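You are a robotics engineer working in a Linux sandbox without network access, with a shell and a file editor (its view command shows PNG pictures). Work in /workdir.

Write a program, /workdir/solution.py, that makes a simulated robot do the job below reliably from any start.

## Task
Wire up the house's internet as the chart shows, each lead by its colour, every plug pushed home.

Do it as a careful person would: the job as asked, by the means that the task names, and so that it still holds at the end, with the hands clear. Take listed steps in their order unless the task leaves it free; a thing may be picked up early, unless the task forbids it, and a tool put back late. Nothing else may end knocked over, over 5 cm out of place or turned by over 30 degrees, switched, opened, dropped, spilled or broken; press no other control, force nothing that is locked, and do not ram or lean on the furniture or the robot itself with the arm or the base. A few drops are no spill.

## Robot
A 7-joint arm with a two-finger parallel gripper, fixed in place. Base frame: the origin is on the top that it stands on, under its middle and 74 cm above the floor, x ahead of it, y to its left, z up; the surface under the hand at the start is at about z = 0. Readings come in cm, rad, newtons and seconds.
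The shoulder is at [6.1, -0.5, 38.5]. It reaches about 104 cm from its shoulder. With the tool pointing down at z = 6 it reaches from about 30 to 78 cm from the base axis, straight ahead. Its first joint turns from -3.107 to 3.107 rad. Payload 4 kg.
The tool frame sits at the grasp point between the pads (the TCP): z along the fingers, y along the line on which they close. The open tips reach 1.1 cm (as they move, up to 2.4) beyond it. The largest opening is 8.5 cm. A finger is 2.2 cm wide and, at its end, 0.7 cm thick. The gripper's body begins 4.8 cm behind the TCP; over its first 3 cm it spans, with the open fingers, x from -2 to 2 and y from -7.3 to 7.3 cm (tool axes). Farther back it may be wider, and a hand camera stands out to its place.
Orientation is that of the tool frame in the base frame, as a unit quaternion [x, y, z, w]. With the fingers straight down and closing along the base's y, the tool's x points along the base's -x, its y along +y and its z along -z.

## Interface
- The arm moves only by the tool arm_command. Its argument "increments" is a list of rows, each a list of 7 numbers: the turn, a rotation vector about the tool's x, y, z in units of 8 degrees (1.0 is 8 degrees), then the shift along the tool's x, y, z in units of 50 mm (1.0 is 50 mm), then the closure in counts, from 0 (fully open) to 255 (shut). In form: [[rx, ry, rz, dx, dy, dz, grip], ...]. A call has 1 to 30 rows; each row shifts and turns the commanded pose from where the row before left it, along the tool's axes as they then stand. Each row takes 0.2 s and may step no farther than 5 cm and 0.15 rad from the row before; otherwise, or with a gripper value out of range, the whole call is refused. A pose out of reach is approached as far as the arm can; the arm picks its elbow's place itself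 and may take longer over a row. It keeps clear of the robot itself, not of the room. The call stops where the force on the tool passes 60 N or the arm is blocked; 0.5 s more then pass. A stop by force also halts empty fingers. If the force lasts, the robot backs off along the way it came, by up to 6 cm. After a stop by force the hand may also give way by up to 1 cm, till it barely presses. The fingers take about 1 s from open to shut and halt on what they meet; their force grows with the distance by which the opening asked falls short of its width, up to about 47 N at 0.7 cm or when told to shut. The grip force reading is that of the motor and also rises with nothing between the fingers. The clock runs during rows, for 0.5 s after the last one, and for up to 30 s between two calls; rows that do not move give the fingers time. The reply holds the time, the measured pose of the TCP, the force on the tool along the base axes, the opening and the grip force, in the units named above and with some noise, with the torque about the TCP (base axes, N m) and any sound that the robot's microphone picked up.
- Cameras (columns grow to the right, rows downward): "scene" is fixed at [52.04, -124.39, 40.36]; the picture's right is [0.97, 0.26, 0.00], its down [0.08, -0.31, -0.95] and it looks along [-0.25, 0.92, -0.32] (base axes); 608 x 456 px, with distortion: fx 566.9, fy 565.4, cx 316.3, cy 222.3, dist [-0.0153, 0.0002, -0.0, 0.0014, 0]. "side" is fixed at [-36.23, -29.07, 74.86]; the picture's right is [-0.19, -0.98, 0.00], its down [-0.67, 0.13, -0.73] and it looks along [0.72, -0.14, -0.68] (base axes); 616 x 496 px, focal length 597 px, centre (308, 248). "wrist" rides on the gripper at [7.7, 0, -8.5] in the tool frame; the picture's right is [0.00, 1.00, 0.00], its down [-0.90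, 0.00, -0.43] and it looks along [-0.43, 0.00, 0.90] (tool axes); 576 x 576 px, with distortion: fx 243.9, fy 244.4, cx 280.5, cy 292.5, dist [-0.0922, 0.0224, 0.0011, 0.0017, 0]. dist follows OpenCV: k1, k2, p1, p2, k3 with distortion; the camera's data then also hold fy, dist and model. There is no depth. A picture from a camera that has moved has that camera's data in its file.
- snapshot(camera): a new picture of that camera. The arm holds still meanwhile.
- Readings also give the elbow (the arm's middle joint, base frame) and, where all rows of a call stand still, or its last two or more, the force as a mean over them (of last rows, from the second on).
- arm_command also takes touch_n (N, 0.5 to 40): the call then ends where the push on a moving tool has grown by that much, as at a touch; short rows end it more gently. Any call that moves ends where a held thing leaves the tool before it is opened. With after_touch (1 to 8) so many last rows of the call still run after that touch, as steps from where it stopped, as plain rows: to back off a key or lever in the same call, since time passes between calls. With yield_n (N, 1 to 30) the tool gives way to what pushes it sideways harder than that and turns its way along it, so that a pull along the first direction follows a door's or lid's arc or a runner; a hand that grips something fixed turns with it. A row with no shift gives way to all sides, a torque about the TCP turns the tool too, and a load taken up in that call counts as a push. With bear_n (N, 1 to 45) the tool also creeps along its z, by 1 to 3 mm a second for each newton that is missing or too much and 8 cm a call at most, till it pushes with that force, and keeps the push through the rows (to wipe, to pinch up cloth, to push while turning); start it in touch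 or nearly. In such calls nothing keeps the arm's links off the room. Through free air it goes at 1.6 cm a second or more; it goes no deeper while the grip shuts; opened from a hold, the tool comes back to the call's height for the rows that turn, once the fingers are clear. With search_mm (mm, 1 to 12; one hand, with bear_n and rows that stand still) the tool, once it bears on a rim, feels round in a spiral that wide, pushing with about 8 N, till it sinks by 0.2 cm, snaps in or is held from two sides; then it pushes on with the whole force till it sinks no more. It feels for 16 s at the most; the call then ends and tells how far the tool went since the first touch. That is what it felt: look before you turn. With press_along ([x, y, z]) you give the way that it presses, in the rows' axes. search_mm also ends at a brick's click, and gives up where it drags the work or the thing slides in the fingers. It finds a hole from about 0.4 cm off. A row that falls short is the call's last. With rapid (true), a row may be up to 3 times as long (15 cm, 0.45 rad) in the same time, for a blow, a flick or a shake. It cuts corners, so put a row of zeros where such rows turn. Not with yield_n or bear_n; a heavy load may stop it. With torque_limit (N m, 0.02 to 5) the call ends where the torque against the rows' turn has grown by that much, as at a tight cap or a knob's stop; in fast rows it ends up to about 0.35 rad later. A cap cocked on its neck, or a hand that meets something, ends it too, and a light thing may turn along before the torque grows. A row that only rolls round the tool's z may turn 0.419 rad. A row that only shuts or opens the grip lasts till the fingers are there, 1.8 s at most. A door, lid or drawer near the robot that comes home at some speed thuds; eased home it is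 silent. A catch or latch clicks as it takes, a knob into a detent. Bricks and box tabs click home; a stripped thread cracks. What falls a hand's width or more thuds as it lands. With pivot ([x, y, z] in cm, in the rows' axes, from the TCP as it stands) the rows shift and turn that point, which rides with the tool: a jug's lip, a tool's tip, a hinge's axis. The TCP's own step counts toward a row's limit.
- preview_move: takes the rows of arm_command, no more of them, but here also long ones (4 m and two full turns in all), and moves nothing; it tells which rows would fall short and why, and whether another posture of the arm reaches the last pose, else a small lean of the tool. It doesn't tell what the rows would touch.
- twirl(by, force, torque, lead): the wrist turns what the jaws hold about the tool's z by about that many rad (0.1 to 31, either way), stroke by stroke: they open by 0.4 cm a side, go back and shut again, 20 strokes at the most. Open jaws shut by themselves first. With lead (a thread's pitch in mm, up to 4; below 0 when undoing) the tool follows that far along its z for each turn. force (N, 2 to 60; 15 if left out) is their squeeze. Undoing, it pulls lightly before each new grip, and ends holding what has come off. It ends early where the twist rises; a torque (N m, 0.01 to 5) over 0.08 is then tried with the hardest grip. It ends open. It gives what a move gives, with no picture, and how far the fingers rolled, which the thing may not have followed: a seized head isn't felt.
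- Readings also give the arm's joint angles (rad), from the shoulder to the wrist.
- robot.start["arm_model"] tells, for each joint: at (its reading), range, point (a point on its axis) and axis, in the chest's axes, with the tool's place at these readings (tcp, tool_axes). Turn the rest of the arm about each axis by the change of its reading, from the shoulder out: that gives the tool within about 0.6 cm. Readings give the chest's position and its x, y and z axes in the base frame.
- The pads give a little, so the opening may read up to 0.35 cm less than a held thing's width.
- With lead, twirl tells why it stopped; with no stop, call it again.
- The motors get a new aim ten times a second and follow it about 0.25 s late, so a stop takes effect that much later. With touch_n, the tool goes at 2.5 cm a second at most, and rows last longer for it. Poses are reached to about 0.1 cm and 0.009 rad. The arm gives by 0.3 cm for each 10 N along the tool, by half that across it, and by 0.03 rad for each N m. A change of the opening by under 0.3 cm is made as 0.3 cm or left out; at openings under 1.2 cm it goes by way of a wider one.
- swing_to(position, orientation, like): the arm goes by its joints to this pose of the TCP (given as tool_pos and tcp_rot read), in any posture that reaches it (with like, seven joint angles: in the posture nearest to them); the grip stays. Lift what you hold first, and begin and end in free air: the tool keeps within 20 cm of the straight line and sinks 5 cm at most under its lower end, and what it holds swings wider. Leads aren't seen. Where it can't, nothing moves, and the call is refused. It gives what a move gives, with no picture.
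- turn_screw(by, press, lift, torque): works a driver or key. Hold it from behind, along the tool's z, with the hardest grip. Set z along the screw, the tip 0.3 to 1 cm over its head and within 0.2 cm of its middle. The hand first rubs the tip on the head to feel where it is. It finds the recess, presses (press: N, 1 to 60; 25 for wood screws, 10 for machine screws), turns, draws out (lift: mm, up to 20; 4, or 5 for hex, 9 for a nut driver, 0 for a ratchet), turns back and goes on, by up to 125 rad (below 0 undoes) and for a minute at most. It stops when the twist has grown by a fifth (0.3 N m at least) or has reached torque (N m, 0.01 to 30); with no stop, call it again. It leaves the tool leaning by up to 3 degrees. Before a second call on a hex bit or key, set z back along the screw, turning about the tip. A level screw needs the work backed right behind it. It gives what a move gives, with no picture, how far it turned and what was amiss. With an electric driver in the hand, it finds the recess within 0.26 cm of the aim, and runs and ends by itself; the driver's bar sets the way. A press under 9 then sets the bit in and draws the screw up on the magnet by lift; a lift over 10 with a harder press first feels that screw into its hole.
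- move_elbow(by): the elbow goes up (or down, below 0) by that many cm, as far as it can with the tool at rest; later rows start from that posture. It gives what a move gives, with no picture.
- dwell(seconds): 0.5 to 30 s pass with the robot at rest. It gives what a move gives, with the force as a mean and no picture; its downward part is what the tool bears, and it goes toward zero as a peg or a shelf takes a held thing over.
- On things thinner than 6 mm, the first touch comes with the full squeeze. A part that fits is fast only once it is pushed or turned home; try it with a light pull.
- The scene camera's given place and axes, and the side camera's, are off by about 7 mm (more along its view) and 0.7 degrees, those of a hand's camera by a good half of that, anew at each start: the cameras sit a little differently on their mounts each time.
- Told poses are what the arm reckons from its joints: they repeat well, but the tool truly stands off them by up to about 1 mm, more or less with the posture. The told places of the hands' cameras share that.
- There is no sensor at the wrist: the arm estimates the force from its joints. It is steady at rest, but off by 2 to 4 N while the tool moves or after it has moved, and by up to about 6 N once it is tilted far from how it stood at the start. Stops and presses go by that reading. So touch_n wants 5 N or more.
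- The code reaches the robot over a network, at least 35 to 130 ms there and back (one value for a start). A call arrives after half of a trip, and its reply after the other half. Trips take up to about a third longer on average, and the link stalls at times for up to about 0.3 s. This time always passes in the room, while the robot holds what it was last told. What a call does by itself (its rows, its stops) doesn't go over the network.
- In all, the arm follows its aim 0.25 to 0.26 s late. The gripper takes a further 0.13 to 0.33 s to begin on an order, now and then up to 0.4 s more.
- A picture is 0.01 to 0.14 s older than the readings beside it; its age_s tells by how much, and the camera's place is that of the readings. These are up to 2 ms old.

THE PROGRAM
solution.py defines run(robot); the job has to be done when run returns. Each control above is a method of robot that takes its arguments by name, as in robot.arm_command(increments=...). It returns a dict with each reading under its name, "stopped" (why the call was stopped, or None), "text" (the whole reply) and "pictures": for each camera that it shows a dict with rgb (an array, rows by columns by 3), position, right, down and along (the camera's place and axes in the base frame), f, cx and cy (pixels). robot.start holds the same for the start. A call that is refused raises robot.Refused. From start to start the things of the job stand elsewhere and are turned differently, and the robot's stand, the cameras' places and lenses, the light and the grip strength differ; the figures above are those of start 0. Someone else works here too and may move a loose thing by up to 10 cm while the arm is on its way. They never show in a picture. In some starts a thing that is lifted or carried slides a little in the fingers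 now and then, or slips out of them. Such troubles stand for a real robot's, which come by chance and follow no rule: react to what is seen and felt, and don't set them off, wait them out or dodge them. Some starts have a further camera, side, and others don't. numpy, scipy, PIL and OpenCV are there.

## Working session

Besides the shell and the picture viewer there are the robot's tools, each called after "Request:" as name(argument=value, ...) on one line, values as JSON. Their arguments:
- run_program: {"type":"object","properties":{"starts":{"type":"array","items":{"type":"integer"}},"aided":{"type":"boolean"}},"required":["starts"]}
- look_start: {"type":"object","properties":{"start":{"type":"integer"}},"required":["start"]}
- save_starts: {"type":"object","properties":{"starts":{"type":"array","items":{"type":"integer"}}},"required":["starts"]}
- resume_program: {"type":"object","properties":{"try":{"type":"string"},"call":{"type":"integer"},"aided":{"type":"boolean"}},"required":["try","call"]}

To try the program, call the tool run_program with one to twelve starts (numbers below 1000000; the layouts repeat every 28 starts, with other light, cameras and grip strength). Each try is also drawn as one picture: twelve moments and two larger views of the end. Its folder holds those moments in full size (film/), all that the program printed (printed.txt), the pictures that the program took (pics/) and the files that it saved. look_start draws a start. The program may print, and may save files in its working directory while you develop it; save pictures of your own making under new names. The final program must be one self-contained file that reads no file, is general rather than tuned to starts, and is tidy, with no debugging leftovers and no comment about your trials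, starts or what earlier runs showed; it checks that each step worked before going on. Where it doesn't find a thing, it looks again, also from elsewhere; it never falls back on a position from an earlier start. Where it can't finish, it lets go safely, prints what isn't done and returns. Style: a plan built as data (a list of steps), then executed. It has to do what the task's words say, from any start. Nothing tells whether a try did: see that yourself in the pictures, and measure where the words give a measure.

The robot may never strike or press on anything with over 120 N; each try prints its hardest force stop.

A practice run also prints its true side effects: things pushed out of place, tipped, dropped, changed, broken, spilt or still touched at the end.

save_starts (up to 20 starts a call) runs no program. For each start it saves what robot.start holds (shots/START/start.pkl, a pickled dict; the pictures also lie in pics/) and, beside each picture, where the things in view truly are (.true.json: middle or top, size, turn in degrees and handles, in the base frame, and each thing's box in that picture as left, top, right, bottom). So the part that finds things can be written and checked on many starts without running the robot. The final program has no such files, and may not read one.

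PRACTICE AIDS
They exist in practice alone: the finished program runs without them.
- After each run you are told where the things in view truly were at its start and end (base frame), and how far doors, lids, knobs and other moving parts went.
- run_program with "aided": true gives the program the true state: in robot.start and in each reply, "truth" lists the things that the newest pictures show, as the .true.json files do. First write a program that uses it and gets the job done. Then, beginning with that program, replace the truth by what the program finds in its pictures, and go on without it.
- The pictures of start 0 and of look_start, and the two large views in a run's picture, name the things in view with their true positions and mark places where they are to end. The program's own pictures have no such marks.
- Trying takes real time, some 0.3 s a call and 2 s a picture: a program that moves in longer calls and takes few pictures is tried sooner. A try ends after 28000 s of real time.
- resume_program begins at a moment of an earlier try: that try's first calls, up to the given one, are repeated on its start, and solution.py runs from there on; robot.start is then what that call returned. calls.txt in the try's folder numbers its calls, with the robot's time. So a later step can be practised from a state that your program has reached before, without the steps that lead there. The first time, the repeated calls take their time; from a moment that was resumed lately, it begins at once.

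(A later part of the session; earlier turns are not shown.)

```bash
cd /workdir && ls && wc -l src/*.py && cat build.sh final.sh && cat src/p8_work.py
```

```text
ba0.py
body.py
body_c.py
body_map.tmpl
body_push.py
body_push.tmpl
body_t.py
body_x.py
build.sh
camlib.py
cases.pkl
cases.py
dev_head.py
ds.py
exlib.py
final.sh
ins.py
last.sh
lay.py
lg.sh
mkbody.py
mkcases.py
mkpush.py
mont.py
names.py
pics
runs
shots
shots.py
show.py
solution.py
src
src_v1
src_v2
src_v3
src_v4
start0
sub.py
sumy.py
t_a.py
t_c.py
t_col.py
t_d.py
t_e.py
t_f.py
t_g.py
t_geo.py
t_h.py
t_j.py
t_k.py
t_l.py
t_m.py
t_n.py
t_o.py
t_p.py
t_push.py
t_q.py
t_r.py
t_row.py
t_s21.py
t_snap.py
t_sv.py
t_tilt.py
t_tr.py
tex0.py
tmp
tops.py
  157 src/p1_base.py
  211 src/p2_row.py
  200 src/p3_arm.py
  130 src/p4_site.py
   60 src/p4b_chart.py
  317 src/p5_leads.py
  111 src/p6_grips.py
  201 src/p7_job.py
  521 src/p8_work.py
   47 src/p9_plan.py
 1955 total
#!/bin/bash
# development build: parts + harness + body
cat src/p[0-9]*.py dev_head.py ${1:-body.py} > solution.py && python -c "import ast;ast.parse(open('solution.py').read())"
#!/bin/bash
# final build: the parts without the development lines
cat src/p[0-9]*.py | grep -v '# DEV$' > solution.py && python names.py solution.py && python -m pyflakes solution.py 2>/dev/null
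grep -n -w -e log -e note -e trace -e dump -e Spy -e _REC -e vs_truth -e truth -e open solution.py | grep -v -e 'np\.log' -e 'log(red'
awk 'length>120{print FILENAME": "FNR": "$0}' solution.py
# ------------------------------------------------------------------ doing the work

CARRY_Z = 7.0                   # of a carried plug: above the plugs and cables in place
SNAG_FORCE = 10.0
PUSH_FORCES = (38.0, 44.0, 50.0, 50.0)      # the most for the first push and for each further one
HARD_PUSH = 25.0
ROCKING = [(0, 0, 1), (0, 0, -1), (0, 1, 0), (0, -1, 0)]        # axes, in the plug's own
# How far a plug may seem to stand out: if it was heard to snap home, and if not.
SNAPPED_GAP, FLUSH_GAP = 0.22, 0.08
ATTEMPTS = 8
# A plug may sit askew in the fingers: how far to the left and up its nose may be.
PROBES = [(0, 0), (0, -0.28), (0, 0.28), (-0.16, 0), (0.16, 0), (0, 0.56), (0, -0.56)]
NO_SLIDE = np.zeros(3)


class Electrician:
    """Takes up plugs, and lays them aside or pushes them home."""

    def __init__(self, robot):
        self.robot = robot  # DEV
        self.arm = Arm(robot)
        self.setbacks = (Trouble, robot.Refused, *MISREADINGS)
        self.site = self.lookout = None
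        self.chart = {}         # colour: the lead's left and right socket
        self.seated = {}        # socket: colour
        self.snapped = set()    # sockets
        self.inspected = False
        self.held = None        # the plug's pose in the tool frame
        self.tried = []         # grips used on the plug in work
        self.pulls = []         # directions in which it was drawn by its cable
        self.spots = []         # places where it was laid down
        self.blocked = []       # places that the fingers could not get down to

    # -- taking a plug

    def inserting_grips(self, socket):
        """The grips with which the hand can push a plug into this socket."""
        seat = self.site.seat(socket)
        return [grip for grip in GRIPS if grip.inserts and all(
            self.site.admits(plug @ grip.hand, grip.width + 0.6)
            for plug in (seat, seat.shifted(3.5 * UP - 2.0 * seat.frame[:, 0])))]

    def slides(self, plug, clutter):
        """Low moves that get a plug out from under other cables, with their costs."""
        cover = clutter.over(plug)
        options = [(3.0 * cover, NO_SLIDE)]
        if cover > 0.08:
            for slide in [reach * heading(yaw) for reach in (2.0, 3.5, 5.0, 7.0) for yaw in range(0, 360, 30)]:
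                there = plug.shifted(slide)
                if self.site.inward(there.points(NOSE_SHAPE)).max() < -0.5:
                    options.append((0.1 + 0.04 * np.linalg.norm(slide) + 3.0 * clutter.over(there)
                                    + 0.5 * clutter.against(there @ GRIPS[0].hand, GRIPS[0]), slide + 0.2 * UP))
        log("  cover", cover) if cover > 0.05 else None  # DEV
        return sorted(options, key=lambda option: option[0])[:20]

    def choose_grip(self, end, opening, clutter, wanted):
        """The best grip on a lead as it lies, if possible one of those wanted, and a low move to make first."""
        plug, grips = end.plug, []
        for grip in (GRIPS if end.shows else []) + cable_grips(plug, clutter.cable):
            hand = plug @ grip.hand
            if self.site.admits(hand, grip.opening) and (grip.part != "body" or grip.opening > opening):
                cost = (grip.cost + 4.0 * clutter.against(hand, grip) + 1.6 * (grip not in wanted)
                        + 1.5 * (self.site.inward(hand.place) > -0.5)
                        + sum(1.5 * (np.linalg.norm((hand.place - place)[:2]) < 1.1) for place in self.blocked)
                        + sum(0.5 * (earlier is grip) + 0.25 * (earlier.part == grip.part) for earlier in self.tried))
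                grips.append((cost, grip))
        slides, options = self.slides(plug, clutter), []
        for cost, grip in sorted(grips, key=lambda option: option[0])[:25]:
            hand = plug @ grip.hand
            for extra, slide in [(0.0, NO_SLIDE)] if grip.part == "cable" else slides:
                if slide.any():
                    if not self.site.admits(hand.shifted(slide), grip.opening):
                        continue
                    extra += 0.8 * max(clutter.against(hand.shifted(share * slide), grip) for share in (0.35, 0.7, 1))
                options.append((cost + extra, grip, slide))
        refused = []
        for cost, grip, slide in sorted(options, key=lambda option: option[0]):
            if grip not in refused and len(refused) < 12:
                hand = plug @ grip.hand
                way = self.lookout.route(drawn_in(hand.shifted(-5.5 * hand.frame[:, 2]))) + [hand]
                if grip in wanted:
                    way += self.carry_route(hand, self.site.seat(end.socket) @ grip.hand)
                if self.arm.can_follow(*way):
                    log("  grip", GRIPS.index(grip) if grip in GRIPS else np.round(grip.hand.place[:2], 1), grip.part, "in" if grip in wanted else "SHIFT", "cost", cost, "way", clutter.against(hand, grip), "slide %s" % np.round(slide @ self.site.pose.frame, 1)[:2] if slide.any() else "", "refused %d" % len(refused) if refused else "")  # DEV
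                    return grip, slide
                refused.append(grip)
        raise Trouble("the plug lies out of the hand's reach")

    def take(self, colour, plug, grip):
        """Close the fingers on a lead, after a last look that it still lies there."""
        arm, hand = self.arm, plug @ grip.hand
        above = drawn_in(hand.shifted(-5.5 * hand.frame[:, 2]))
        arm.grip = grip_for(grip.opening)
        arm.move(*self.lookout.route(above))
        arm.move(above, within=0.08)
        if grip.part != "cable":
            found, share = fit_plug([self.lookout.sight()], colour, plug, (1.0, 1.0, 0.01, 1, 1, 10))
            if share < 0.45 or np.any(np.abs(plug.local(found.place)) > (0.9, 0.5, 1.0)):
                log("  moved?", share, plug.local(found.place))  # DEV
                raise Trouble("the plug has been moved")
        arm.aim = arm.pose
        if not arm.steer(hand, step=0.5, touch_n=10) and np.linalg.norm(arm.pose.place - hand.place) > 0.35:
            self.blocked.append(hand.place)
            raise Trouble("the fingers met something on their way down")
        arm.set_jaws(SHUT)
        log("  took", arm.width) if abs(arm.width - grip.width) > 0.08 else None  # DEV
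        if arm.width < 0.2:
            raise Trouble("the fingers closed on nothing")
        if arm.width > max(grip.width, PLUG_WIDTH * (grip.part == "nose")) + (0.15 if grip.inserts else 0.3):
            raise Trouble("the fingers closed on more than the plug")
        if grip.part == "body":
            self.held = Pose((arm.pose.inverse() @ plug).place * [1, 0, 1], grip.hand.frame.T)
        elif grip.part != "cable":
            self.held = arm.pose.inverse() @ plug

    def carry_route(self, start, goal):
        """Up, back from the devices, across, and forward to above a goal."""
        lift = max(start.place[2], goal.place[2] + CARRY_Z - SOCKET_Z)
        inward = self.site.pose.frame[:, 1]

        def backed(hand):
            return hand.at_height(lift).shifted(-max(0.0, self.site.inward(hand.place) + 7.0) * inward)

        over = goal.at_height(lift).shifted(-2.0 * inward)
        return [drawn_in(pose) for pose in (backed(start), *between(backed(start), backed(over), 8.0), over)]

    def carry(self, *goals, within=0.5):
        """Move what is held, with a little more force against a snag for each earlier attempt."""
        width = self.arm.width
        self.arm.move(*goals, step=1.5, within=within, touch_n=SNAG_FORCE + 2 * min(len(self.tried), 5))
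        if self.arm.width < width - 0.3:
            raise Trouble("the plug slipped out of the fingers")

    def let_go(self):
        """Open the fingers as far as there is room, draw them off, and make sure that nothing stays between."""
        arm = self.arm
        arm.steer(arm.pose, step=1.0)
        roomy = self.site.inward(arm.pose.place) < -7.0 and arm.pose.points(hand_outline(3.8))[:, 2].min() > 0.1
        arm.set_jaws(grip_for(3.8 if roomy else max(arm.width + 0.7, 1.6)))
        self.held = None
        away = arm.pose.shifted(-2.5 * arm.pose.frame[:, 2])
        arm.move(drawn_in(away), drawn_in(away.at_height(max(away.place[2], 7.5))), step=1.5, within=1.0)
        arm.set_jaws(grip_for(5.5 if self.site.admits(arm.pose, 5.5, 0.5) else 3.8))
        arm.move(drawn_in(arm.pose.at_height(max(arm.pose.place[2], 13.0))), step=1.5, within=1.0)
        arm.set_jaws(grip_for(2.7))

    def lower(self, hand=None):
        """Let what is held down till it rests, at this pose or straight below, and let go."""
        arm = self.arm
        hand = hand or arm.pose.shifted((0.4 - arm.pose.points(hand_outline(2.4))[:, 2].min()) * UP)
        arm.aim = arm.pose
        arm.steer(drawn_in(hand), step=0.5, touch_n=7)
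        self.let_go()

    # -- moving a plug to a better place

    def spot_costs(self, end, cable, spots, ways):
        """For poses of a plug on the table, how bad each is for taking it up again and for the cables to come."""
        places = np.array([spot.place for spot in spots])
        along, inward = self.site.along(places), self.site.inward(places)
        turned = np.abs([wrap(yaw_of(spot.frame[:, 0]) - self.site.yaw) for spot in spots])
        slack = 24.0 if len(self.lookout.empty_sockets(end.colour)) == 2 else 30.0
        excesses = [(0.15, inward + 11), (0.1, -21 - inward), (0.5, -24 - inward), (0.02, turned - 25),
                    (0.2, np.linalg.norm(places - end.mate, axis=1) - slack),
                    (0.3, 5 - end.side * (along - self.site.along(end.mate)))]
        excesses += [(0.5, [self.site.intrusion(way, spot) + 2.0 for spot in spots]) for way in ways]
        return (12 * self.lookout.crowding(end, cable, spots)
                + 0.01 * np.linalg.norm(places - self.site.seat(end.socket).place, axis=1)
                + sum(weight * np.clip(excess, 0, None) for weight, excess in excesses))

    def is_handy(self, spot, grips):
        """Whether a plug that lies so can be taken with one of these grips."""
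        return any(within_reach(spot @ grip.hand, 2.0) and self.site.admits(spot @ grip.hand, grip.opening, 0.5)
                   for grip in grips)

    def put_down(self, end, cable, ways=(), roll=0.0):
        """Lay the held plug on a free place near by, turned to face the devices; roll turns it about its length."""
        site, arm = self.site, self.arm
        plug, grip = arm.pose @ self.held, self.held.inverse()
        facing = wrap(yaw_of(plug.frame[:, 0]) - site.yaw)
        yaws = [-25, 0, 25, *(np.sign(facing) * yaw for yaw in (50, 75, 100, 125) if yaw < abs(facing))]
        spots = [Pose(site.pose.points([site.along(plug.place) + step, inward, PLUG_HEIGHT / 2]),
                      level_frame(site.yaw + yaw))
                 for step, inward, yaw in lattice(np.arange(-24, 24.1, 1.5), np.arange(-25.5, -7, 1.5), yaws)]
        costs = self.spot_costs(end, cable, spots, ways) + [
            0.05 * np.linalg.norm(spot.place - plug.place) + angle_between(spot.frame, plug.frame) / 200
            + sum(max(0, 1 - np.linalg.norm(spot.place - place) / 7) for place in self.spots) for spot in spots]

        def options():
            grips = self.inserting_grips(end.socket)
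            for i in np.argsort(costs):
                hand = spots[i] @ Pose(np.zeros(3), turn([1, 0, 0], roll)) @ grip
                hand = hand.shifted(max(0.1, 0.1 - hand.points(hand_outline(arm.width + 1.5))[:, 2].min()) * UP)
                if (within_reach(hand, 1.0) and site.admits(hand, 2.4, 0.5)
                        and abs(site.turn_of(hand) - site.turn_of(arm.pose)) < 160):
                    yield costs[i] + 1.5 * (not self.is_handy(spots[i], grips)), hand

        for cost, hand in sorted(islice(options(), 200), key=lambda option: option[0])[:40:4]:
            way = self.carry_route(arm.pose, hand.shifted(2.0 * site.pose.frame[:, 1] + 1.5 * UP))
            if arm.can_follow(*way, hand):
                log("  spot", site.pose.local((hand @ self.held).place)[:2].round(1), round(wrap(yaw_of((hand @ self.held).frame[:, 0]) - site.yaw)), "c", cost)  # DEV
                self.spots.append((hand @ self.held).place)
                self.carry(*way)
                self.lower(hand)
                return
        raise Trouble("there is no free place for the plug")

    def tug(self, end, cable, ways):
        """Draw a plug to a better place by its cable, which the fingers hold."""
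        hand, plug = self.arm.pose, end.plug
        rope = (hand.place - plug.place) * [1, 1, 0]
        goals, spots = [], []
        for pull in [reach * heading(yaw_of(rope) + bend) for reach in (5, 8, 11, 14) for bend in range(-75, 76, 15)]:
            trail = rope
            for _ in range(20):
                trail = np.linalg.norm(rope) * unit(trail + pull / 20)
            goal = Pose(hand.place + pull, turn(UP, wrap(yaw_of(trail) - yaw_of(rope))) @ hand.frame)
            if self.site.admits(goal, 2.0, 2.0):
                goals.append(goal)
                spots.append(Pose(goal.place - trail, level_frame(yaw_of(-trail))).at_height(PLUG_HEIGHT / 2))
        if not goals:
            raise Trouble("there is no room to draw the plug out")
        grips = self.inserting_grips(end.socket)
        costs = self.spot_costs(end, cable, spots, ways) + [
            0.03 * np.linalg.norm(goal.place - hand.place) + 0.3 * max(0, 5 - np.linalg.norm(spot.place - plug.place))
            + 1.5 * (not self.is_handy(spot, grips)) + 0.2 * max(0, -28 - self.site.inward(goal.place))
            + sum(max(0, pull @ unit(goal.place - hand.place)) ** 8 for pull in self.pulls)
< truncated 38 characters >oal.place - hand.place)) * (0.5 + len(self.pulls))
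            for goal, spot in zip(goals, spots)]
        goal = goals[np.argmin(costs)]
        self.pulls.append(unit(goal.place - hand.place))
        log("  tug", ((goal.place - hand.place) @ self.site.pose.frame)[:2].round(), "to", self.site.pose.local(spots[np.argmin(costs)].place)[:2].round(), "c", costs.min())  # DEV
        self.carry(*(drawn_in(pose.at_height(max(hand.place[2], TIP + 2.0))) for pose in (hand, goal)))
        self.lower()

    def recover(self, end):
        """After trouble: put down what is held, and lift the hand clear."""
        arm = self.arm
        arm.steer(arm.pose, step=1.0)
        if arm.grip != SHUT or arm.width < 0.2:
            self.let_go()
            return
        if self.held is not None:
            plug = arm.pose @ self.held
            back = np.clip(self.site.inward(plug.place) + 4.0, 0, 3.0)
            arm.steer(drawn_in(arm.pose.shifted(-back * self.site.pose.frame[:, 1])), step=0.5, touch_n=30)
            if back > 0 and plug.place[2] > 2.0:
                with suppress(Trouble):
                    self.put_down(end, np.zeros((0, 3)))
                    return
        self.lower()

    # -- pushing a plug home

    def push(self, seat, touch, most):
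        """Push the held plug in till it snaps home or sticks; how deep it got.

        touch is the hand's pose with the plug's nose at the socket's mouth.  The arm bends under
        load, which would wedge the plug, so each step turns the hand straight again and gives
        way to the sides.  A plug that goes hard is rocked.
        """
        arm, idle, rocking = self.arm, self.arm.force, cycle(ROCKING)
        nose = touch.local(seat.points([BODY_FRONT, 0, 0]))
        arm.heard_snap = False
        while True:
            load = (arm.force - idle) @ seat.frame
            step = np.r_[0.5, 0.03 * (load - np.clip(load, -1.5, 1.5))[1:]]
            spin = touch.frame @ arm.pose.frame.T
            if -load[0] > HARD_PUSH:
                step[0], spin = 0.25, turn(seat.frame @ next(rocking), 2.0) @ spin
            frame = spin @ arm.aim.frame
            arm.steer(Pose(arm.aim.points(nose) - frame @ nose + seat.frame @ step, frame), step=0.2)
            depth, force = seat.local(arm.pose.points(nose))[0] - BODY_FRONT, (idle - arm.force) @ seat.frame[:, 0]
            trace("push", depth, (arm.force - idle) @ seat.frame, arm.width)  # DEV
            if (arm.heard_snap or arm.stopped or depth > 2.0
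                    or force > np.interp(depth, (0.1, 0.45, 0.55), (10.0, 19.0, most))):
                log("  push", round(depth, 2), round(force), "snap" * arm.heard_snap) if not arm.heard_snap or most > 40 or force > 28 else None  # DEV
                return depth

    def insert(self, end):
        """Bring the held plug to its socket, feel for the mouth, and push it in."""
        arm, seat = self.arm, self.site.seat(end.socket)
        inward, pivot = seat.frame[:, 0], self.held.local([0, 0, TIP - 0.4]) * [1, 0, 0]
        self.carry(*self.carry_route(arm.pose, seat @ self.held.inverse()), within=0.1)
        dev_held(self, end.colour)  # DEV
        for left, up in PROBES:
            spin = turn([0, -1, 0], np.degrees(up / (NOSE_END - pivot[0])))
            home = seat @ (self.held @ Pose(pivot - spin @ pivot + [0, left, 0], spin)).inverse()
            touch = home.shifted((BODY_FRONT - NOSE_END) * inward)
            if up and not self.site.admits(home, arm.width):
                continue
            self.carry(touch.shifted(-0.6 * inward), within=0.04)
            if self.push(seat, touch, PUSH_FORCES[0]) > 0.5 or arm.heard_snap or arm.width < CABLE_WIDTH + 0.1:
                log("  probe", left, up) if left or up else None  # DEV
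                self.release_in(end.socket, end.colour)
                if end.socket not in self.snapped:
                    self.secure(end.socket)
                return
            arm.steer(touch.shifted(-0.6 * inward), step=0.4)
        raise Trouble("the plug does not go in")

    def release_in(self, socket, colour):
        self.seated[socket] = colour
        if self.arm.heard_snap:
            self.snapped.add(socket)
        self.let_go()

    def is_home(self, socket, gap):
        return gap is not None and gap <= (SNAPPED_GAP if socket in self.snapped else FLUSH_GAP)

    def find_in(self, socket):
        """How a plug sits in its socket; if it is not there, the socket counts as empty again."""
        colour, seat = self.seated[socket], self.site.seat(socket)
        sights = self.lookout.close_sights(seat.place, CLOSE_DIRECTIONS[::2])
        gap = seat_gap(sights, colour, seat)
        log("  secure", gap, vs_truth(self.arm, colour, seat))  # DEV
        if gap is None:
            del self.seated[socket]
            raise Trouble("the plug has not stayed in its socket")
        straight = seat.shifted(-gap * seat.frame[:, 0])
        askew, share = fit_plug(sights, colour, straight, (1.0, 0.5, 0.5, 3, 10, 10))
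        log("  askew?", share, straight.local(askew.place))  # DEV
        return askew if share > 0.8 and np.linalg.norm(askew.place - straight.place) > 0.45 else straight

    def secure(self, socket):
        """Take a new hold of a plug that is not known to be home, and push it again."""
        arm, colour, seat = self.arm, self.seated[socket], self.site.seat(socket)
        self.snapped.discard(socket)
        plug = self.find_in(socket)
        for most in PUSH_FORCES[1:]:
            grip = min((grip for grip in self.inserting_grips(socket) if grip.opening < 2.5),
                       key=lambda grip: grip.cost + 2 * (not self.site.admits(plug @ grip.hand, grip.opening)))
            arm.heard_snap = False
            try:
                self.lookout.unwind(1.5)
                self.take(colour, plug, grip)
                arm.aim, self.held = arm.pose, None
                home = seat @ plug.inverse() @ arm.pose
                self.push(seat, home.shifted((BODY_FRONT - NOSE_END) * seat.frame[:, 0]), most)
            except Trouble as trouble:
                print(f"{colour} lead: {trouble}")
                log("  TROUBLE in secure", str(trouble))  # DEV
            self.release_in(socket, colour)
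            if socket in self.snapped:
                return
            plug = self.find_in(socket)
            offset = seat.local(plug.place)
            if self.is_home(socket, max(-offset[0], np.linalg.norm(offset[1:]))):
                return

    # -- one attempt on a loose end

    def work_on(self, end, ways):
        """Lay a plug outside these ways; with none, put it in its socket, or else where that can be done."""
        opening, clutter = self.lookout.examine(end)
        if np.all(np.abs(self.site.seat(end.socket).local(end.plug.place)) < (1.2, 0.4, 0.4)):
            self.seated[end.socket] = end.colour
            self.secure(end.socket)
            return
        self.lookout.unwind(1.5)
        wanted = [] if ways else self.inserting_grips(end.socket)
        grip, slide = self.choose_grip(end, opening, clutter, wanted)
        self.tried.append(grip)
        self.take(end.colour, end.plug, grip)
        if self.arm.width < CABLE_WIDTH + 0.1 or self.held is None:
            self.held = None
            self.tug(end, clutter.cable, ways)
            return
        if slide.any():
            self.carry(self.arm.pose.shifted(slide))
        if grip.part == "body" and abs(self.arm.width - PLUG_HEIGHT) < 0.08:
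            self.put_down(end, clutter.cable, ways, roll=50 * (-1) ** len(self.tried))
        elif grip in wanted and abs(self.arm.width - grip.width) < 0.1:
            self.insert(end)
        else:
            self.put_down(end, clutter.cable, ways)

    def attempt(self, colour, pick, ways=()):
        """Work on the loose end that pick chooses from a lead's, and get over any trouble."""
        end = None
        log(colour, "t", round(self.robot.last["t"]), "snap", len(_REC["snaps"]), "call", self.robot.n, "ASIDE" * bool(ways))  # DEV
        try:
            end = pick(self.lookout.loose_ends(colour))
            log("  for", end.socket[1])  # DEV
            self.inspected = False
            self.work_on(end, ways)
        except self.setbacks as trouble:
            print(f"{colour} lead: {trouble}")
            log("  TROUBLE", str(trouble)[:90], self.site.pose.local(self.arm.pose.place).round(1))  # DEV
            import traceback; isinstance(trouble, MISREADINGS) and log("FATAL?", traceback.format_exc())  # DEV
            with suppress(*self.setbacks):
                self.recover(end)
        self.lookout.overviews.clear()
        dump()  # DEV

    def start_afresh(self):
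        self.tried, self.pulls, self.spots, self.blocked, self.lookout.phantoms = [], [], [], [], []

    # -- the steps of the plan

    def survey(self):
        """Measure the sockets, and see where each lead lies."""
        self.site = survey(self.arm)
        note("site", **fr_state(self.site, self.arm))  # DEV
        lookout = self.lookout = Lookout(self.arm, self.site)
        self.seated = lookout.seated
        for along in (28, 15, 2, -11, -24):
            lookout.overview(along)
        for colour in COLOURS:
            places = [plug.place for plug in lookout.plugs_in_view(colour, 0.5)[:2]]
            if places:
                lookout.last_seen[colour] = self.site.along(np.mean(places, axis=0))

    def read_chart(self):
        self.chart = self.site.chart = self.lookout.read_chart()
        self.arm.move(*self.lookout.route(drawn_in(self.site.hand(5, -16, 28))), within=3.0)

    def make_way(self, colour, *sockets):
        """Lay aside the loose plugs that this lead would cover or fence in when it is in these sockets."""
        site, lookout = self.site, self.lookout
        if all(socket in self.seated for socket in sockets):
            return
        way = site.cable_way([socket for socket in site.chart[colour] if socket in sockets or socket in self.seated])
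        moved = []
        self.start_afresh()
        while True:
            for along in np.linspace(way[:, 0].min() - 6, way[:, 0].max() + 6, 4):
                lookout.overview(along)
            found = [(site.intrusion(way, plug), name, plug) for name in COLOURS
                     if name != colour and moved.count(name) < 4
                     for plug in lookout.plugs_in_view(name, CLEAR_SCORE)[:len(lookout.empty_sockets(name))]]
            depth, name, plug = max(found, key=lambda find: find[0], default=(0.0, None, None))
            if depth <= 0:
                return
            moved.append(name)
            lookout.last_seen[name] = site.along(plug.place)
            earlier = [other for other in COLOURS[:COLOURS.index(name)] if lookout.empty_sockets(other)]
            self.attempt(name, lambda ends: nearest_end(ends, plug.place),
                         [way] + [site.cable_way(site.chart[other]) for other in earlier])

    def uncross(self, colour, socket):
        """Lay a lead's other plug to its own side of this socket, so that the lead will not cross itself."""
        site = self.site
        seat, (other,) = site.seat(socket), set(site.chart[colour]) - {socket}
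        self.start_afresh()
        for _ in range(3):
            if len(self.lookout.empty_sockets(colour)) < 2:
                return
            with suppress(Trouble):
                end = self.lookout.loose_ends(colour)[other]
                if end.side * (site.along(end.plug.place) - site.along(seat.place)) > 2.5:
                    return
                earlier = [site.chart[name] for name in COLOURS[:COLOURS.index(colour)]]
                self.attempt(colour, lambda ends: replace(ends[other], mate=seat.place),
                             [site.cable_way(sockets) for sockets in [[socket], *earlier]])

    def connect(self, colour, *sockets):
        """Plug a lead into these sockets, in this order if it can be done."""
        attempts = 0
        self.start_afresh()
        while attempts < ATTEMPTS and (empty := [socket for socket in sockets if socket not in self.seated]):
            socket = empty[attempts // 4 % len(empty)]
            self.attempt(colour, lambda ends: ends[socket])
            attempts += 1
            if socket in self.seated:
                attempts = 0
                self.start_afresh()
                self.lookout.last_seen[colour] += np.clip(
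                    self.site.along(self.site.seat(socket).place) - self.lookout.last_seen[colour], -8, 8)

    def inspect(self):
        """Look at every plug that should be in, and press home those that stand out."""
        if self.inspected:
            return
        self.inspected, sights, looked_at = True, [], None
        self.lookout.unwind(1.0)
        for socket in sorted(self.seated, key=lambda socket: self.site.along(self.site.seat(socket).place)):
            colour, seat = self.seated[socket], self.site.seat(socket)
            if not sights or np.linalg.norm(seat.place - looked_at) > 6.0:
                looked_at = seat.place + 3.0 * self.site.pose.frame[:, 0]
                sights = self.lookout.close_sights(looked_at, CLOSE_DIRECTIONS[::2])
            gap = seat_gap(sights, colour, seat)
            note("gap", colour=colour, socket=socket, n=len(sights))  # DEV
            log("  inspect", colour, socket[1], gap, vs_truth(self.arm, colour, seat))  # DEV
            if not self.is_home(socket, gap):
                self.inspected, sights = False, []
                try:
                    self.secure(socket)
                except self.setbacks as trouble:
                    print(f"{colour} lead: {trouble}")
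                    self.let_go()

    def mend(self):
        """If a plug was heard to come out, find out which, and put it back."""
        if self.arm.heard_pop:
            self.arm.heard_pop, before = False, dict(self.seated)
            self.inspect()
            for socket, colour in before.items():
                self.make_way(colour, socket)
                self.connect(colour, socket)

    def finish(self):
        """Leave the hand empty and high, and tell what is not done."""
        with suppress(*self.setbacks):
            if self.lookout:
                if self.arm.grip == SHUT:
                    self.lower()
                self.arm.move(*self.lookout.route(self.site.hand(5, -16, 27)), within=3.0)
                self.arm.look()  # DEV
        missing = [f"{colour} lead into {' '.join(socket)}" for colour, sockets in self.chart.items()
                   for socket in sockets if socket not in self.seated]
        if not self.chart:
            print("Not done: none of the five leads is plugged in.")
        elif missing:
            print("Not done:", "; ".join(missing))
        elif not self.inspected:
            print("All ten plugs are in, but not all of them could be seen to be home.")
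        else:
            print("All ten plugs are home.")
```

```bash
cd /workdir && cat src/p1_base.py src/p3_arm.py src/p4_site.py
```

```text
"""Wire modem, router and room panel with five coloured leads, as the chart shows.

Lengths are in cm, angles in degrees unless a name says otherwise, and all places are in
the robot's base frame.  A frame is a 3 x 3 matrix whose columns are its axes.
"""
from contextlib import suppress
from dataclasses import dataclass, replace
from itertools import cycle, islice

import cv2
import numpy as np
from scipy import ndimage
from scipy.optimize import least_squares
from scipy.spatial.transform import Rotation

UP = np.array([0.0, 0.0, 1.0])

# ------------------------------------------------------------------ the equipment

SOCKET_Z = 3.45
SOCKET_PITCH = 3.3
BOX_DEPTH = 6.7


@dataclass(frozen=True)
class Box:
    """A device.  Places on its front are measured from its middle, to the right."""
    place: float        # of its middle along the row
    width: float
    height: float
    dark: bool
    sockets: dict       # label: place
    title: tuple        # text, place, height above the table


BOXES = {
    "modem": Box(-19.5, 8.8, 8.6, False, {"LAN": -0.05}, ("MODEM", -1.6, 7.5)),
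    "router": Box(0.0, 18.7, 7.9, True,
                  {"WAN": -7.0, **{str(i + 1): -2.8 + SOCKET_PITCH * i for i in range(4)}},
                  ("ROUTER", -5.9, 6.8)),
    "rooms": Box(25.5, 20.6, 7.9, False,
                 {str(101 + i): -8.25 + SOCKET_PITCH * i for i in range(6)},
                 ("ROOMS", -6.8, 6.8)),
}

# The leads are laid one over the other in this order.
COLOURS = ("grey", "blue", "red", "green", "yellow")

# A plug's own axes are forward, left and up, from the middle of its length.
NOSE_END, BODY_FRONT, BODY_REAR, BOOT_END = 2.55, 1.28, -1.55, -2.55
PLUG_WIDTH, PLUG_HEIGHT = 1.6, 1.4
BOOT_WIDTH, CABLE_WIDTH, CABLE_LENGTH = 0.93, 0.45, 40.0


class Trouble(Exception):
    """A step did not work out."""


MISREADINGS = (ValueError, IndexError, cv2.error)       # what a picture that shows too little may raise


# ------------------------------------------------------------------ geometry

def unit(v):
    return v / np.linalg.norm(v, axis=-1, keepdims=True)


def heading(yaw):
    return np.array([np.cos(np.radians(yaw)), np.sin(np.radians(yaw)), 0.0])


def yaw_of(v):
    return float(np.degrees(np.arctan2(v[1], v[0])))


def wrap(angle):
    return (angle + 180.0) % 360.0 - 180.0


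def turn(axis, angle):
    return Rotation.from_rotvec(np.radians(angle) * np.asarray(axis, float)).as_matrix()


def angle_between(frame_a, frame_b):
    return float(np.degrees(Rotation.from_matrix(frame_a.T @ frame_b).magnitude()))


def level_frame(yaw):
    """Axes forward, left and up."""
    return turn(UP, yaw)


def hand_frame(yaw, pitch=0.0, roll=0.0):
    """Fingers down, camera at the rear; pitch leans the hand back, roll to the right."""
    return (level_frame(yaw) @ turn([1, 0, 0], roll) @ turn([0, 1, 0], -pitch)
            @ np.diag([-1.0, 1.0, -1.0]))


class View:
    """A picture together with its camera."""

    def __init__(self, picture):
        self.rgb = np.asarray(picture["rgb"], np.uint8)
        self.told_place = np.array(picture["position"], float)
        axes = np.array([picture["right"], picture["down"], picture["along"]], float).T
        self.told_axes = Rotation.from_matrix(axes).as_matrix()
        self.focal = np.array([picture["f"], picture.get("fy", picture["f"])], float)
        self.centre = np.array([picture["cx"], picture["cy"]], float)
        self.dist = np.array(picture.get("dist", np.zeros(5)), float)
        self.remount(np.zeros(6))

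    def remount(self, error):
        """Correct the camera by a shift and a rotation vector in its own axes."""
        self.place = self.told_place + self.told_axes @ error[:3]
        self.axes = self.told_axes @ Rotation.from_rotvec(error[3:]).as_matrix()
        return self

    def project(self, points):
        local = (np.asarray(points, float) - self.place) @ self.axes
        depth = np.maximum(local[..., 2], 1e-3)
        x, y = np.clip(local[..., 0] / depth, -3, 3), np.clip(local[..., 1] / depth, -3, 3)
        k1, k2, p1, p2, k3 = self.dist
        r = x * x + y * y
        gain = 1 + r * (k1 + r * (k2 + r * k3))
        bent = np.stack([x * gain + 2 * p1 * x * y + p2 * (r + 2 * x * x),
                         y * gain + 2 * p2 * x * y + p1 * (r + 2 * y * y)], -1)
        return bent * self.focal + self.centre

    def sample(self, image, points, outside=0.0):
        """What an image of this view holds at a grid of points."""
        pixels = self.project(points).astype(np.float32)
        return cv2.remap(image, pixels[..., 0], pixels[..., 1], cv2.INTER_LINEAR,
                         borderMode=cv2.BORDER_CONSTANT, borderValue=(outside,) * 3)


def plane_grid(origin, across, down, columns, rows):
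    """Points origin + column * across + row * down, by rows and columns."""
    return origin + np.asarray(columns)[None, :, None] * across + np.asarray(rows)[:, None, None] * down


def lattice(*axes):
    return np.stack(np.meshgrid(*axes), axis=-1).reshape(-1, len(axes))


def peak(score):
    """The highest value of a map and its column and row, to a fraction of a cell."""
    _, best, _, (x, y) = cv2.minMaxLoc(score)

    def refined(line, i):
        if not 0 < i < len(line) - 1:
            return float(i)
        bend = line[i - 1] - 2 * line[i] + line[i + 1]
        return i + (0.5 * (line[i - 1] - line[i + 1]) / bend if bend < 0 else 0.0)

    return best, refined(score[y], x), refined(score[:, x], y)


# ------------------------------------------------------------------ the arm

SHOULDER = np.array([6.0, 0.0, 38.5])
HAND_LENGTH = 30.95             # from the wrist to the TCP
WRIST_REACH = (25.5, 73.0)      # from the shoulder
WRIST_TWIST = 160.0
CAMERA = np.array([7.7, 0.0, -8.5])
CAMERA_TILT = 25.5
TIP = 2.4                       # how far the nearly shut fingers reach beyond the TCP
OPEN, SHUT = 0, 255


def grip_for(opening):
    return int(np.interp(opening, [0.0, 0.88, 1.52, 2.15, 3.0, 3.52, 5.25, 8.5],
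                         [255, 230, 210, 190, 165, 150, 100, 0]))


@dataclass(frozen=True)
class Pose:
    place: np.ndarray
    frame: np.ndarray

    def __matmul__(self, inner):
        return Pose(self.place + self.frame @ inner.place, self.frame @ inner.frame)

    def inverse(self):
        return Pose(-self.frame.T @ self.place, self.frame.T)

    def shifted(self, by):
        return Pose(self.place + by, self.frame)

    def at_height(self, z):
        return self.shifted((z - self.place[2]) * UP)

    def points(self, local):
        return self.place + np.asarray(local, float) @ self.frame.T

    def local(self, points):
        return (np.asarray(points, float) - self.place) @ self.frame


def wrist_of(hand):
    return hand.place - HAND_LENGTH * hand.frame[:, 2]


def within_reach(hand, margin=0.0):
    return WRIST_REACH[0] + margin <= np.linalg.norm(wrist_of(hand) - SHOULDER) <= WRIST_REACH[1] - margin


def drawn_in(hand):
    """The nearest pose at the same height that the arm reaches."""
    arm = wrist_of(hand) - SHOULDER
    least, most = np.sqrt(np.maximum(np.square(WRIST_REACH) - arm[2] ** 2, 0))
    spread = np.hypot(*arm[:2])
    return hand.shifted(arm * [1, 1, 0] * (np.clip(spread, least + 0.01, most - 0.01) / spread - 1))


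def between(start, goal, spacing=6.0):
    """Poses along the straight way to a goal, the goal included."""
    swing = Rotation.from_matrix(start.frame.T @ goal.frame).as_rotvec()
    count = int(max(np.linalg.norm(goal.place - start.place), 25 * np.linalg.norm(swing)) / spacing) + 1
    return [Pose(start.place + (goal.place - start.place) * share,
                 start.frame @ Rotation.from_rotvec(swing * share).as_matrix())
            for share in np.arange(1, count + 1) / count]


def plain_posture(hand):
    """Joint angles with the elbow on top and the hand high, turned and aimed like this pose."""
    azimuth = yaw_of(hand.place - SHOULDER)
    wrist = wrap(yaw_of(-hand.frame[:, 0]) - azimuth - 180)
    return np.array([np.radians(azimuth), 0.4, 0.0, 1.4, 0.0, 1.3, np.radians(wrist)])


def hand_outline(opening):
    """Points on the outside of the gripper and its camera, in the tool frame."""
    half = opening / 2
    levels = [(1.1, half + 0.7, 0.0), (1.1, half + 1.2, 0.8), (1.1, half + 1.4, 3.0),
              (1.35, half + 2.6, 4.3), (1.95, half + 2.6, 5.2), (1.35, half + 4.2, 6.5),
              (1.95, half + 2.0, 7.5), (1.2, 6.9, 9.0), (3.75, 3.75, 10.0)]
    points = [(sx * x, sy * y, TIP - up) for x, y, up in levels for sx in (-1, 1) for sy in (-1, 1)]
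    points += [(x, y, z) for x, z in ((9.8, -8.0), (-6.0, -7.5)) for y in (-2.5, 2.5)]
    return np.array(points)


class Arm:
    """Straight moves of the hand, and its camera."""

    def __init__(self, robot):
        self.robot = robot
        self.grip = OPEN
        self.mount = np.zeros(6)
        self.heard_snap = self.heard_pop = False        # a plug going home, and one coming out
        self.read(robot.start)
        self.aim = self.pose

    def read(self, reply):
        self.pose = Pose(np.array(reply["tool_pos"], float),
                         Rotation.from_quat(reply["tcp_rot"]).as_matrix())
        self.force = np.array(reply["force"], float)
        self.width = reply["width"]
        self.joints = np.array(reply["joint angles"], float)
        self.stopped = reply["stopped"]
        self.heard_snap |= "snap" in reply["text"]
        self.heard_pop |= "pop" in reply["text"]
        if self.stopped or "out of reach" in reply["text"]:
            self.aim = self.pose

    def rows(self, start, goals, step):
        """Rows along straight lines through the goals, slowing down before the last."""
        rows = []
        for goal in goals:
            shift = goal.place - start.place
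            swing = Rotation.from_matrix(start.frame.T @ goal.frame).as_rotvec()
            count = max(np.linalg.norm(shift) / step, np.linalg.norm(swing) / min(0.14, 0.05 * step))
            shares = [1.0] * max(1, int(np.ceil(count)))
            if goal is goals[-1] and count > 1 and step > 1:
                shares += [0.5, 0.15]
            done = 0.0
            for share in np.array(shares) / sum(shares):
                frame = start.frame @ Rotation.from_rotvec(swing * done).as_matrix()
                row = [*np.degrees(swing * share) / 8, *frame.T @ shift * share / 5]
                rows.append([float(value) for value in row] + [self.grip])
                done += share
            start = goal
        return rows

    def steer(self, *goals, step=4.0, **options):
        """Lead the commanded pose through the goals; False if the arm was stopped."""
        rows = self.rows(self.aim, goals, step)
        self.aim = goals[-1]
        for first in range(0, len(rows), 30):
            self.read(self.robot.arm_command(increments=rows[first:first + 30], **options))
            if self.stopped:
                return False
        return True

    def is_at(self, goal, within):
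        return (np.linalg.norm(self.pose.place - goal.place) < within
                and angle_between(self.pose.frame, goal.frame) < 4 * within + 0.2)

    def move(self, *goals, step=4.0, within=0.5, **options):
        """Go through free air, and close in on the last goal."""
        for _ in range(4):
            self.aim = self.pose
            if not self.steer(*goals, step=step, **options):
                raise Trouble("the plug slipped out of the fingers" if "held thing left" in self.stopped
                              else "the arm met resistance on its way")
            if self.is_at(goals[-1], within):
                return
            goals, step = goals[-1:], min(step, 2.0)
        if not self.is_at(goals[-1], within + 0.35):
            raise Trouble("the arm does not reach the place")

    def can_follow(self, *goals):
        every = len(goals) // 30 + 1
        rows = self.rows(self.pose, goals[::-every][::-1], 400.0)
        return "would fall short" not in self.robot.preview_move(increments=rows[:30])

    def pose_at(self, joints):
        model = self.robot.start["arm_model"]
        pose = Pose(np.array(model["tcp"], float), np.array(model["tool_axes"], float).T)
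        for point, axis, change in list(zip(np.array(model["point"]), model["axis"], joints - model["at"]))[::-1]:
            spin = turn(axis, np.degrees(change))
            pose = Pose(point + spin @ (pose.place - point), spin @ pose.frame)
        return pose.shifted(self.robot.start["chest position"])

    def swing(self, goal, like=None):
        """Go to a pose by the joints."""
        like = plain_posture(goal) if like is None else like
        self.read(self.robot.swing_to(position=goal.place.tolist(), like=like.tolist(),
                                      orientation=Rotation.from_matrix(goal.frame).as_quat().tolist()))
        self.aim = self.pose

    def winding(self):
        """How far the upper arm and the forearm are rolled from the plain posture, in rad."""
        return max(1.6 * abs(self.joints[2]), abs(self.joints[4]))

    def unwind(self, hand):
        """Take up the plain posture near a pose, in short swings."""
        start, change = self.joints, plain_posture(hand) - self.joints
        count = int(np.abs(change).max() / 0.8) + 1
        for joints in start + np.outer(np.arange(1, count + 1) / count, change):
            self.swing(self.pose_at(joints), joints)

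    def set_jaws(self, grip):
        self.grip = grip
        self.read(self.robot.arm_command(increments=[[0, 0, 0, 0, 0, 0, grip]]))

    def look(self):
        picture = self.robot.snapshot(camera="wrist")["pictures"]["wrist"]
        return View(picture).remount(self.mount)


def camera_pose(target, yaw, pitch, roll, distance, aside=0.0):
    """The hand's pose that has a target in its picture, so many degrees above the middle."""
    frame = hand_frame(yaw, pitch, roll)
    tilt = np.radians(CAMERA_TILT - aside)
    return Pose(target - frame @ (CAMERA + distance * np.array([-np.sin(tilt), 0, np.cos(tilt)])), frame)


# ------------------------------------------------------------------ surveying the site

TRAVEL_Z = 40.0
# Close looks at the sockets: place along the row, then the hand's yaw, pitch and roll.
SURVEY_LOOKS = [(-18, 0, 35, 0), (-15, 25, 30, -10), (-9, -20, 35, 12), (-2, 25, 35, 0),
                (2, -25, 22, -12), (11, 10, 30, 15), (19, -10, 35, -15), (25, 15, 30, -15),
                (25, -30, 30, 0), (29, -15, 25, -22)]


class Site:
    """The row of devices.  Its own axes are along the row, inward and up, from the router's foot."""

    def __init__(self, fronts):
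        self.fronts = fronts
        router = fronts["router"]
        self.yaw = router.yaw
        self.pose = Pose(router.foot, level_frame(self.yaw - 90))
        self.wood = None        # the table's tint and brightness
        self.chart = {}         # colour: the lead's left and right socket

    def device_shapes(self):
        return [self.pose.points([(box.place + side * (box.width / 2 + 0.2), inward, z) for side in (-1, 0, 1)
                                  for inward in (-0.2, BOX_DEPTH) for z in (0, box.height + 0.1)])
                for box in BOXES.values()]

    def hand(self, along, inward, z, yaw=0.0, pitch=0.0):
        return Pose(self.pose.points([along, inward, z]), hand_frame(self.yaw + yaw, pitch))

    def seat(self, socket):
        """The pose of a plug that is home in this socket."""
        front = self.fronts[socket[0]]
        return Pose(front.socket(socket[1]) - BODY_FRONT * front.inward, level_frame(front.yaw))

    def along(self, place):
        return self.pose.local(place)[..., 0]

    def inward(self, place):
        return self.pose.local(place)[..., 1]

    def cable_way(self, sockets):
        """Where a cable lies that runs straight out from one socket or in a loop between two."""
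        ends = [self.along(self.seat(socket).place) for socket in sockets]
        if len(ends) == 1:
            return np.float32([(ends[0] - 0.1, 0), (ends[0], -15), (ends[0] + 0.1, 0)])
        span, angles = np.ptp(ends), np.linspace(0, np.pi, 30)
        loop = np.c_[np.mean(ends) - span / 2 * np.cos(angles),
                     -3.0 - (23.3 - 0.37 * span) * np.abs(np.sin(angles)) ** (0.75 + span / 28)]
        return np.float32([(min(ends), 0), *loop, (max(ends), 0)])

    def intrusion(self, way, plug):
        """How far a plug would have to move to be outside a cable's way, with room for the fingers."""
        spine = self.pose.local(plug.points([(NOSE_END, 0, 0), (0, 0, 0), (BOOT_END, 0, 0)]))[:, :2]
        return max(cv2.pointPolygonTest(way, point, True) + room
                   for point, room in zip(spine.tolist(), (1.0, 2.8, 1.8)))

    def clearance(self, points):
        """How far points stay from the devices and from the chart that leans back behind them."""
        along, inward, z = np.moveaxis(self.pose.local(points), -1, 0)
        gaps = [BOX_DEPTH + 0.2 * z - inward]
        for box in BOXES.values():
            gaps.append(np.max([np.abs(along - box.place) - box.width / 2, -inward, z - box.height], axis=0))
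        return np.min(gaps, axis=0)

    def turn_of(self, hand):
        """How far the hand is turned to the left from facing the devices."""
        return wrap(yaw_of(-hand.frame[:, 0]) - self.yaw - 40) + 40

    def admits(self, hand, opening, margin=0.15, floor=-0.08):
        """Whether the arm reaches this pose with the hand clear of the equipment and above a floor."""
        wrist = wrist_of(hand)
        twist = wrap(self.yaw - yaw_of(wrist - SHOULDER) - 90) + self.turn_of(hand) - 90
        if not (within_reach(hand) and self.pose.local(wrist)[1] < 4.0
                and abs(twist) < WRIST_TWIST and -110 < self.turn_of(hand) < 145):
            return False
        outline = hand.points(hand_outline(opening))
        return self.clearance(outline).min() > margin and outline[:, 2].min() > floor


def rough_rows(arm):
    """Sightings of the row, first by the fixed cameras, then from above by the hand's."""
    for camera in ("side", "scene"):
        if camera in arm.robot.start["pictures"]:
            yield find_row(View(arm.robot.start["pictures"][camera]))
    for radius in (45, 35, 55):
        for azimuth in (-65, -20, 25, -100, 70):
            arm.swing(Pose(SHOULDER * [1, 1, 0] + radius * heading(azimuth) + TRAVEL_Z * UP,
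                           hand_frame(azimuth + 100, 10)))
            yield find_row(arm.look())


def locate_row(arm, guess):
    """The devices' fronts near a guess, seen by the hand's camera from a safe distance; or None."""
    site = Site(row_at(*guess))
    arm.swing(site.hand(0, -18, TRAVEL_Z))
    for along, z in ((0, 24), (5, 27), (-4, 25)):
        arm.move(site.hand(along, -17, z, pitch=25), within=2.0)
        found = place_row(arm.look(), guess)
        if found:
            return row_at(*found)
    return None


def measure_row(arm, fronts):
    """The fronts' exact places, and how the hand's camera sits on its mount; None unless all sockets show."""
    site, views, mount = Site(fronts), [], arm.mount
    for distance in (20, 22, 18):
        for along, yaw, pitch, roll in SURVEY_LOOKS:
            hand = camera_pose(site.pose.points([along, 0, SOCKET_Z]), site.yaw + yaw, pitch, roll, distance)
            if site.admits(hand, 8.5, margin=1.0) and within_reach(hand, 1.0):
                arm.move(hand.shifted(-3 * fronts["router"].inward), hand)
                views.append(arm.look())
        for reach in (1.3, 0.4, 0.25):
            fronts, mount, seen = adjust(views, fronts, mount, reach)
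        if len(seen) >= 20 and all((name, label) in seen for name, box in BOXES.items() for label in box.sockets):
            return fronts, mount
    return None


def survey(arm):
    """Find the devices and measure their sockets."""
    arm.move(arm.pose.at_height(TRAVEL_Z))
    for guess in filter(None, rough_rows(arm)):
        fronts = locate_row(arm, guess)
        measured = fronts and measure_row(arm, fronts)
        if measured:
            fronts, arm.mount = measured
            return Site(fronts)
        arm.move(drawn_in(arm.pose.at_height(TRAVEL_Z)), within=3.0)
    raise Trouble("the modem, router and room panel were not found")
```

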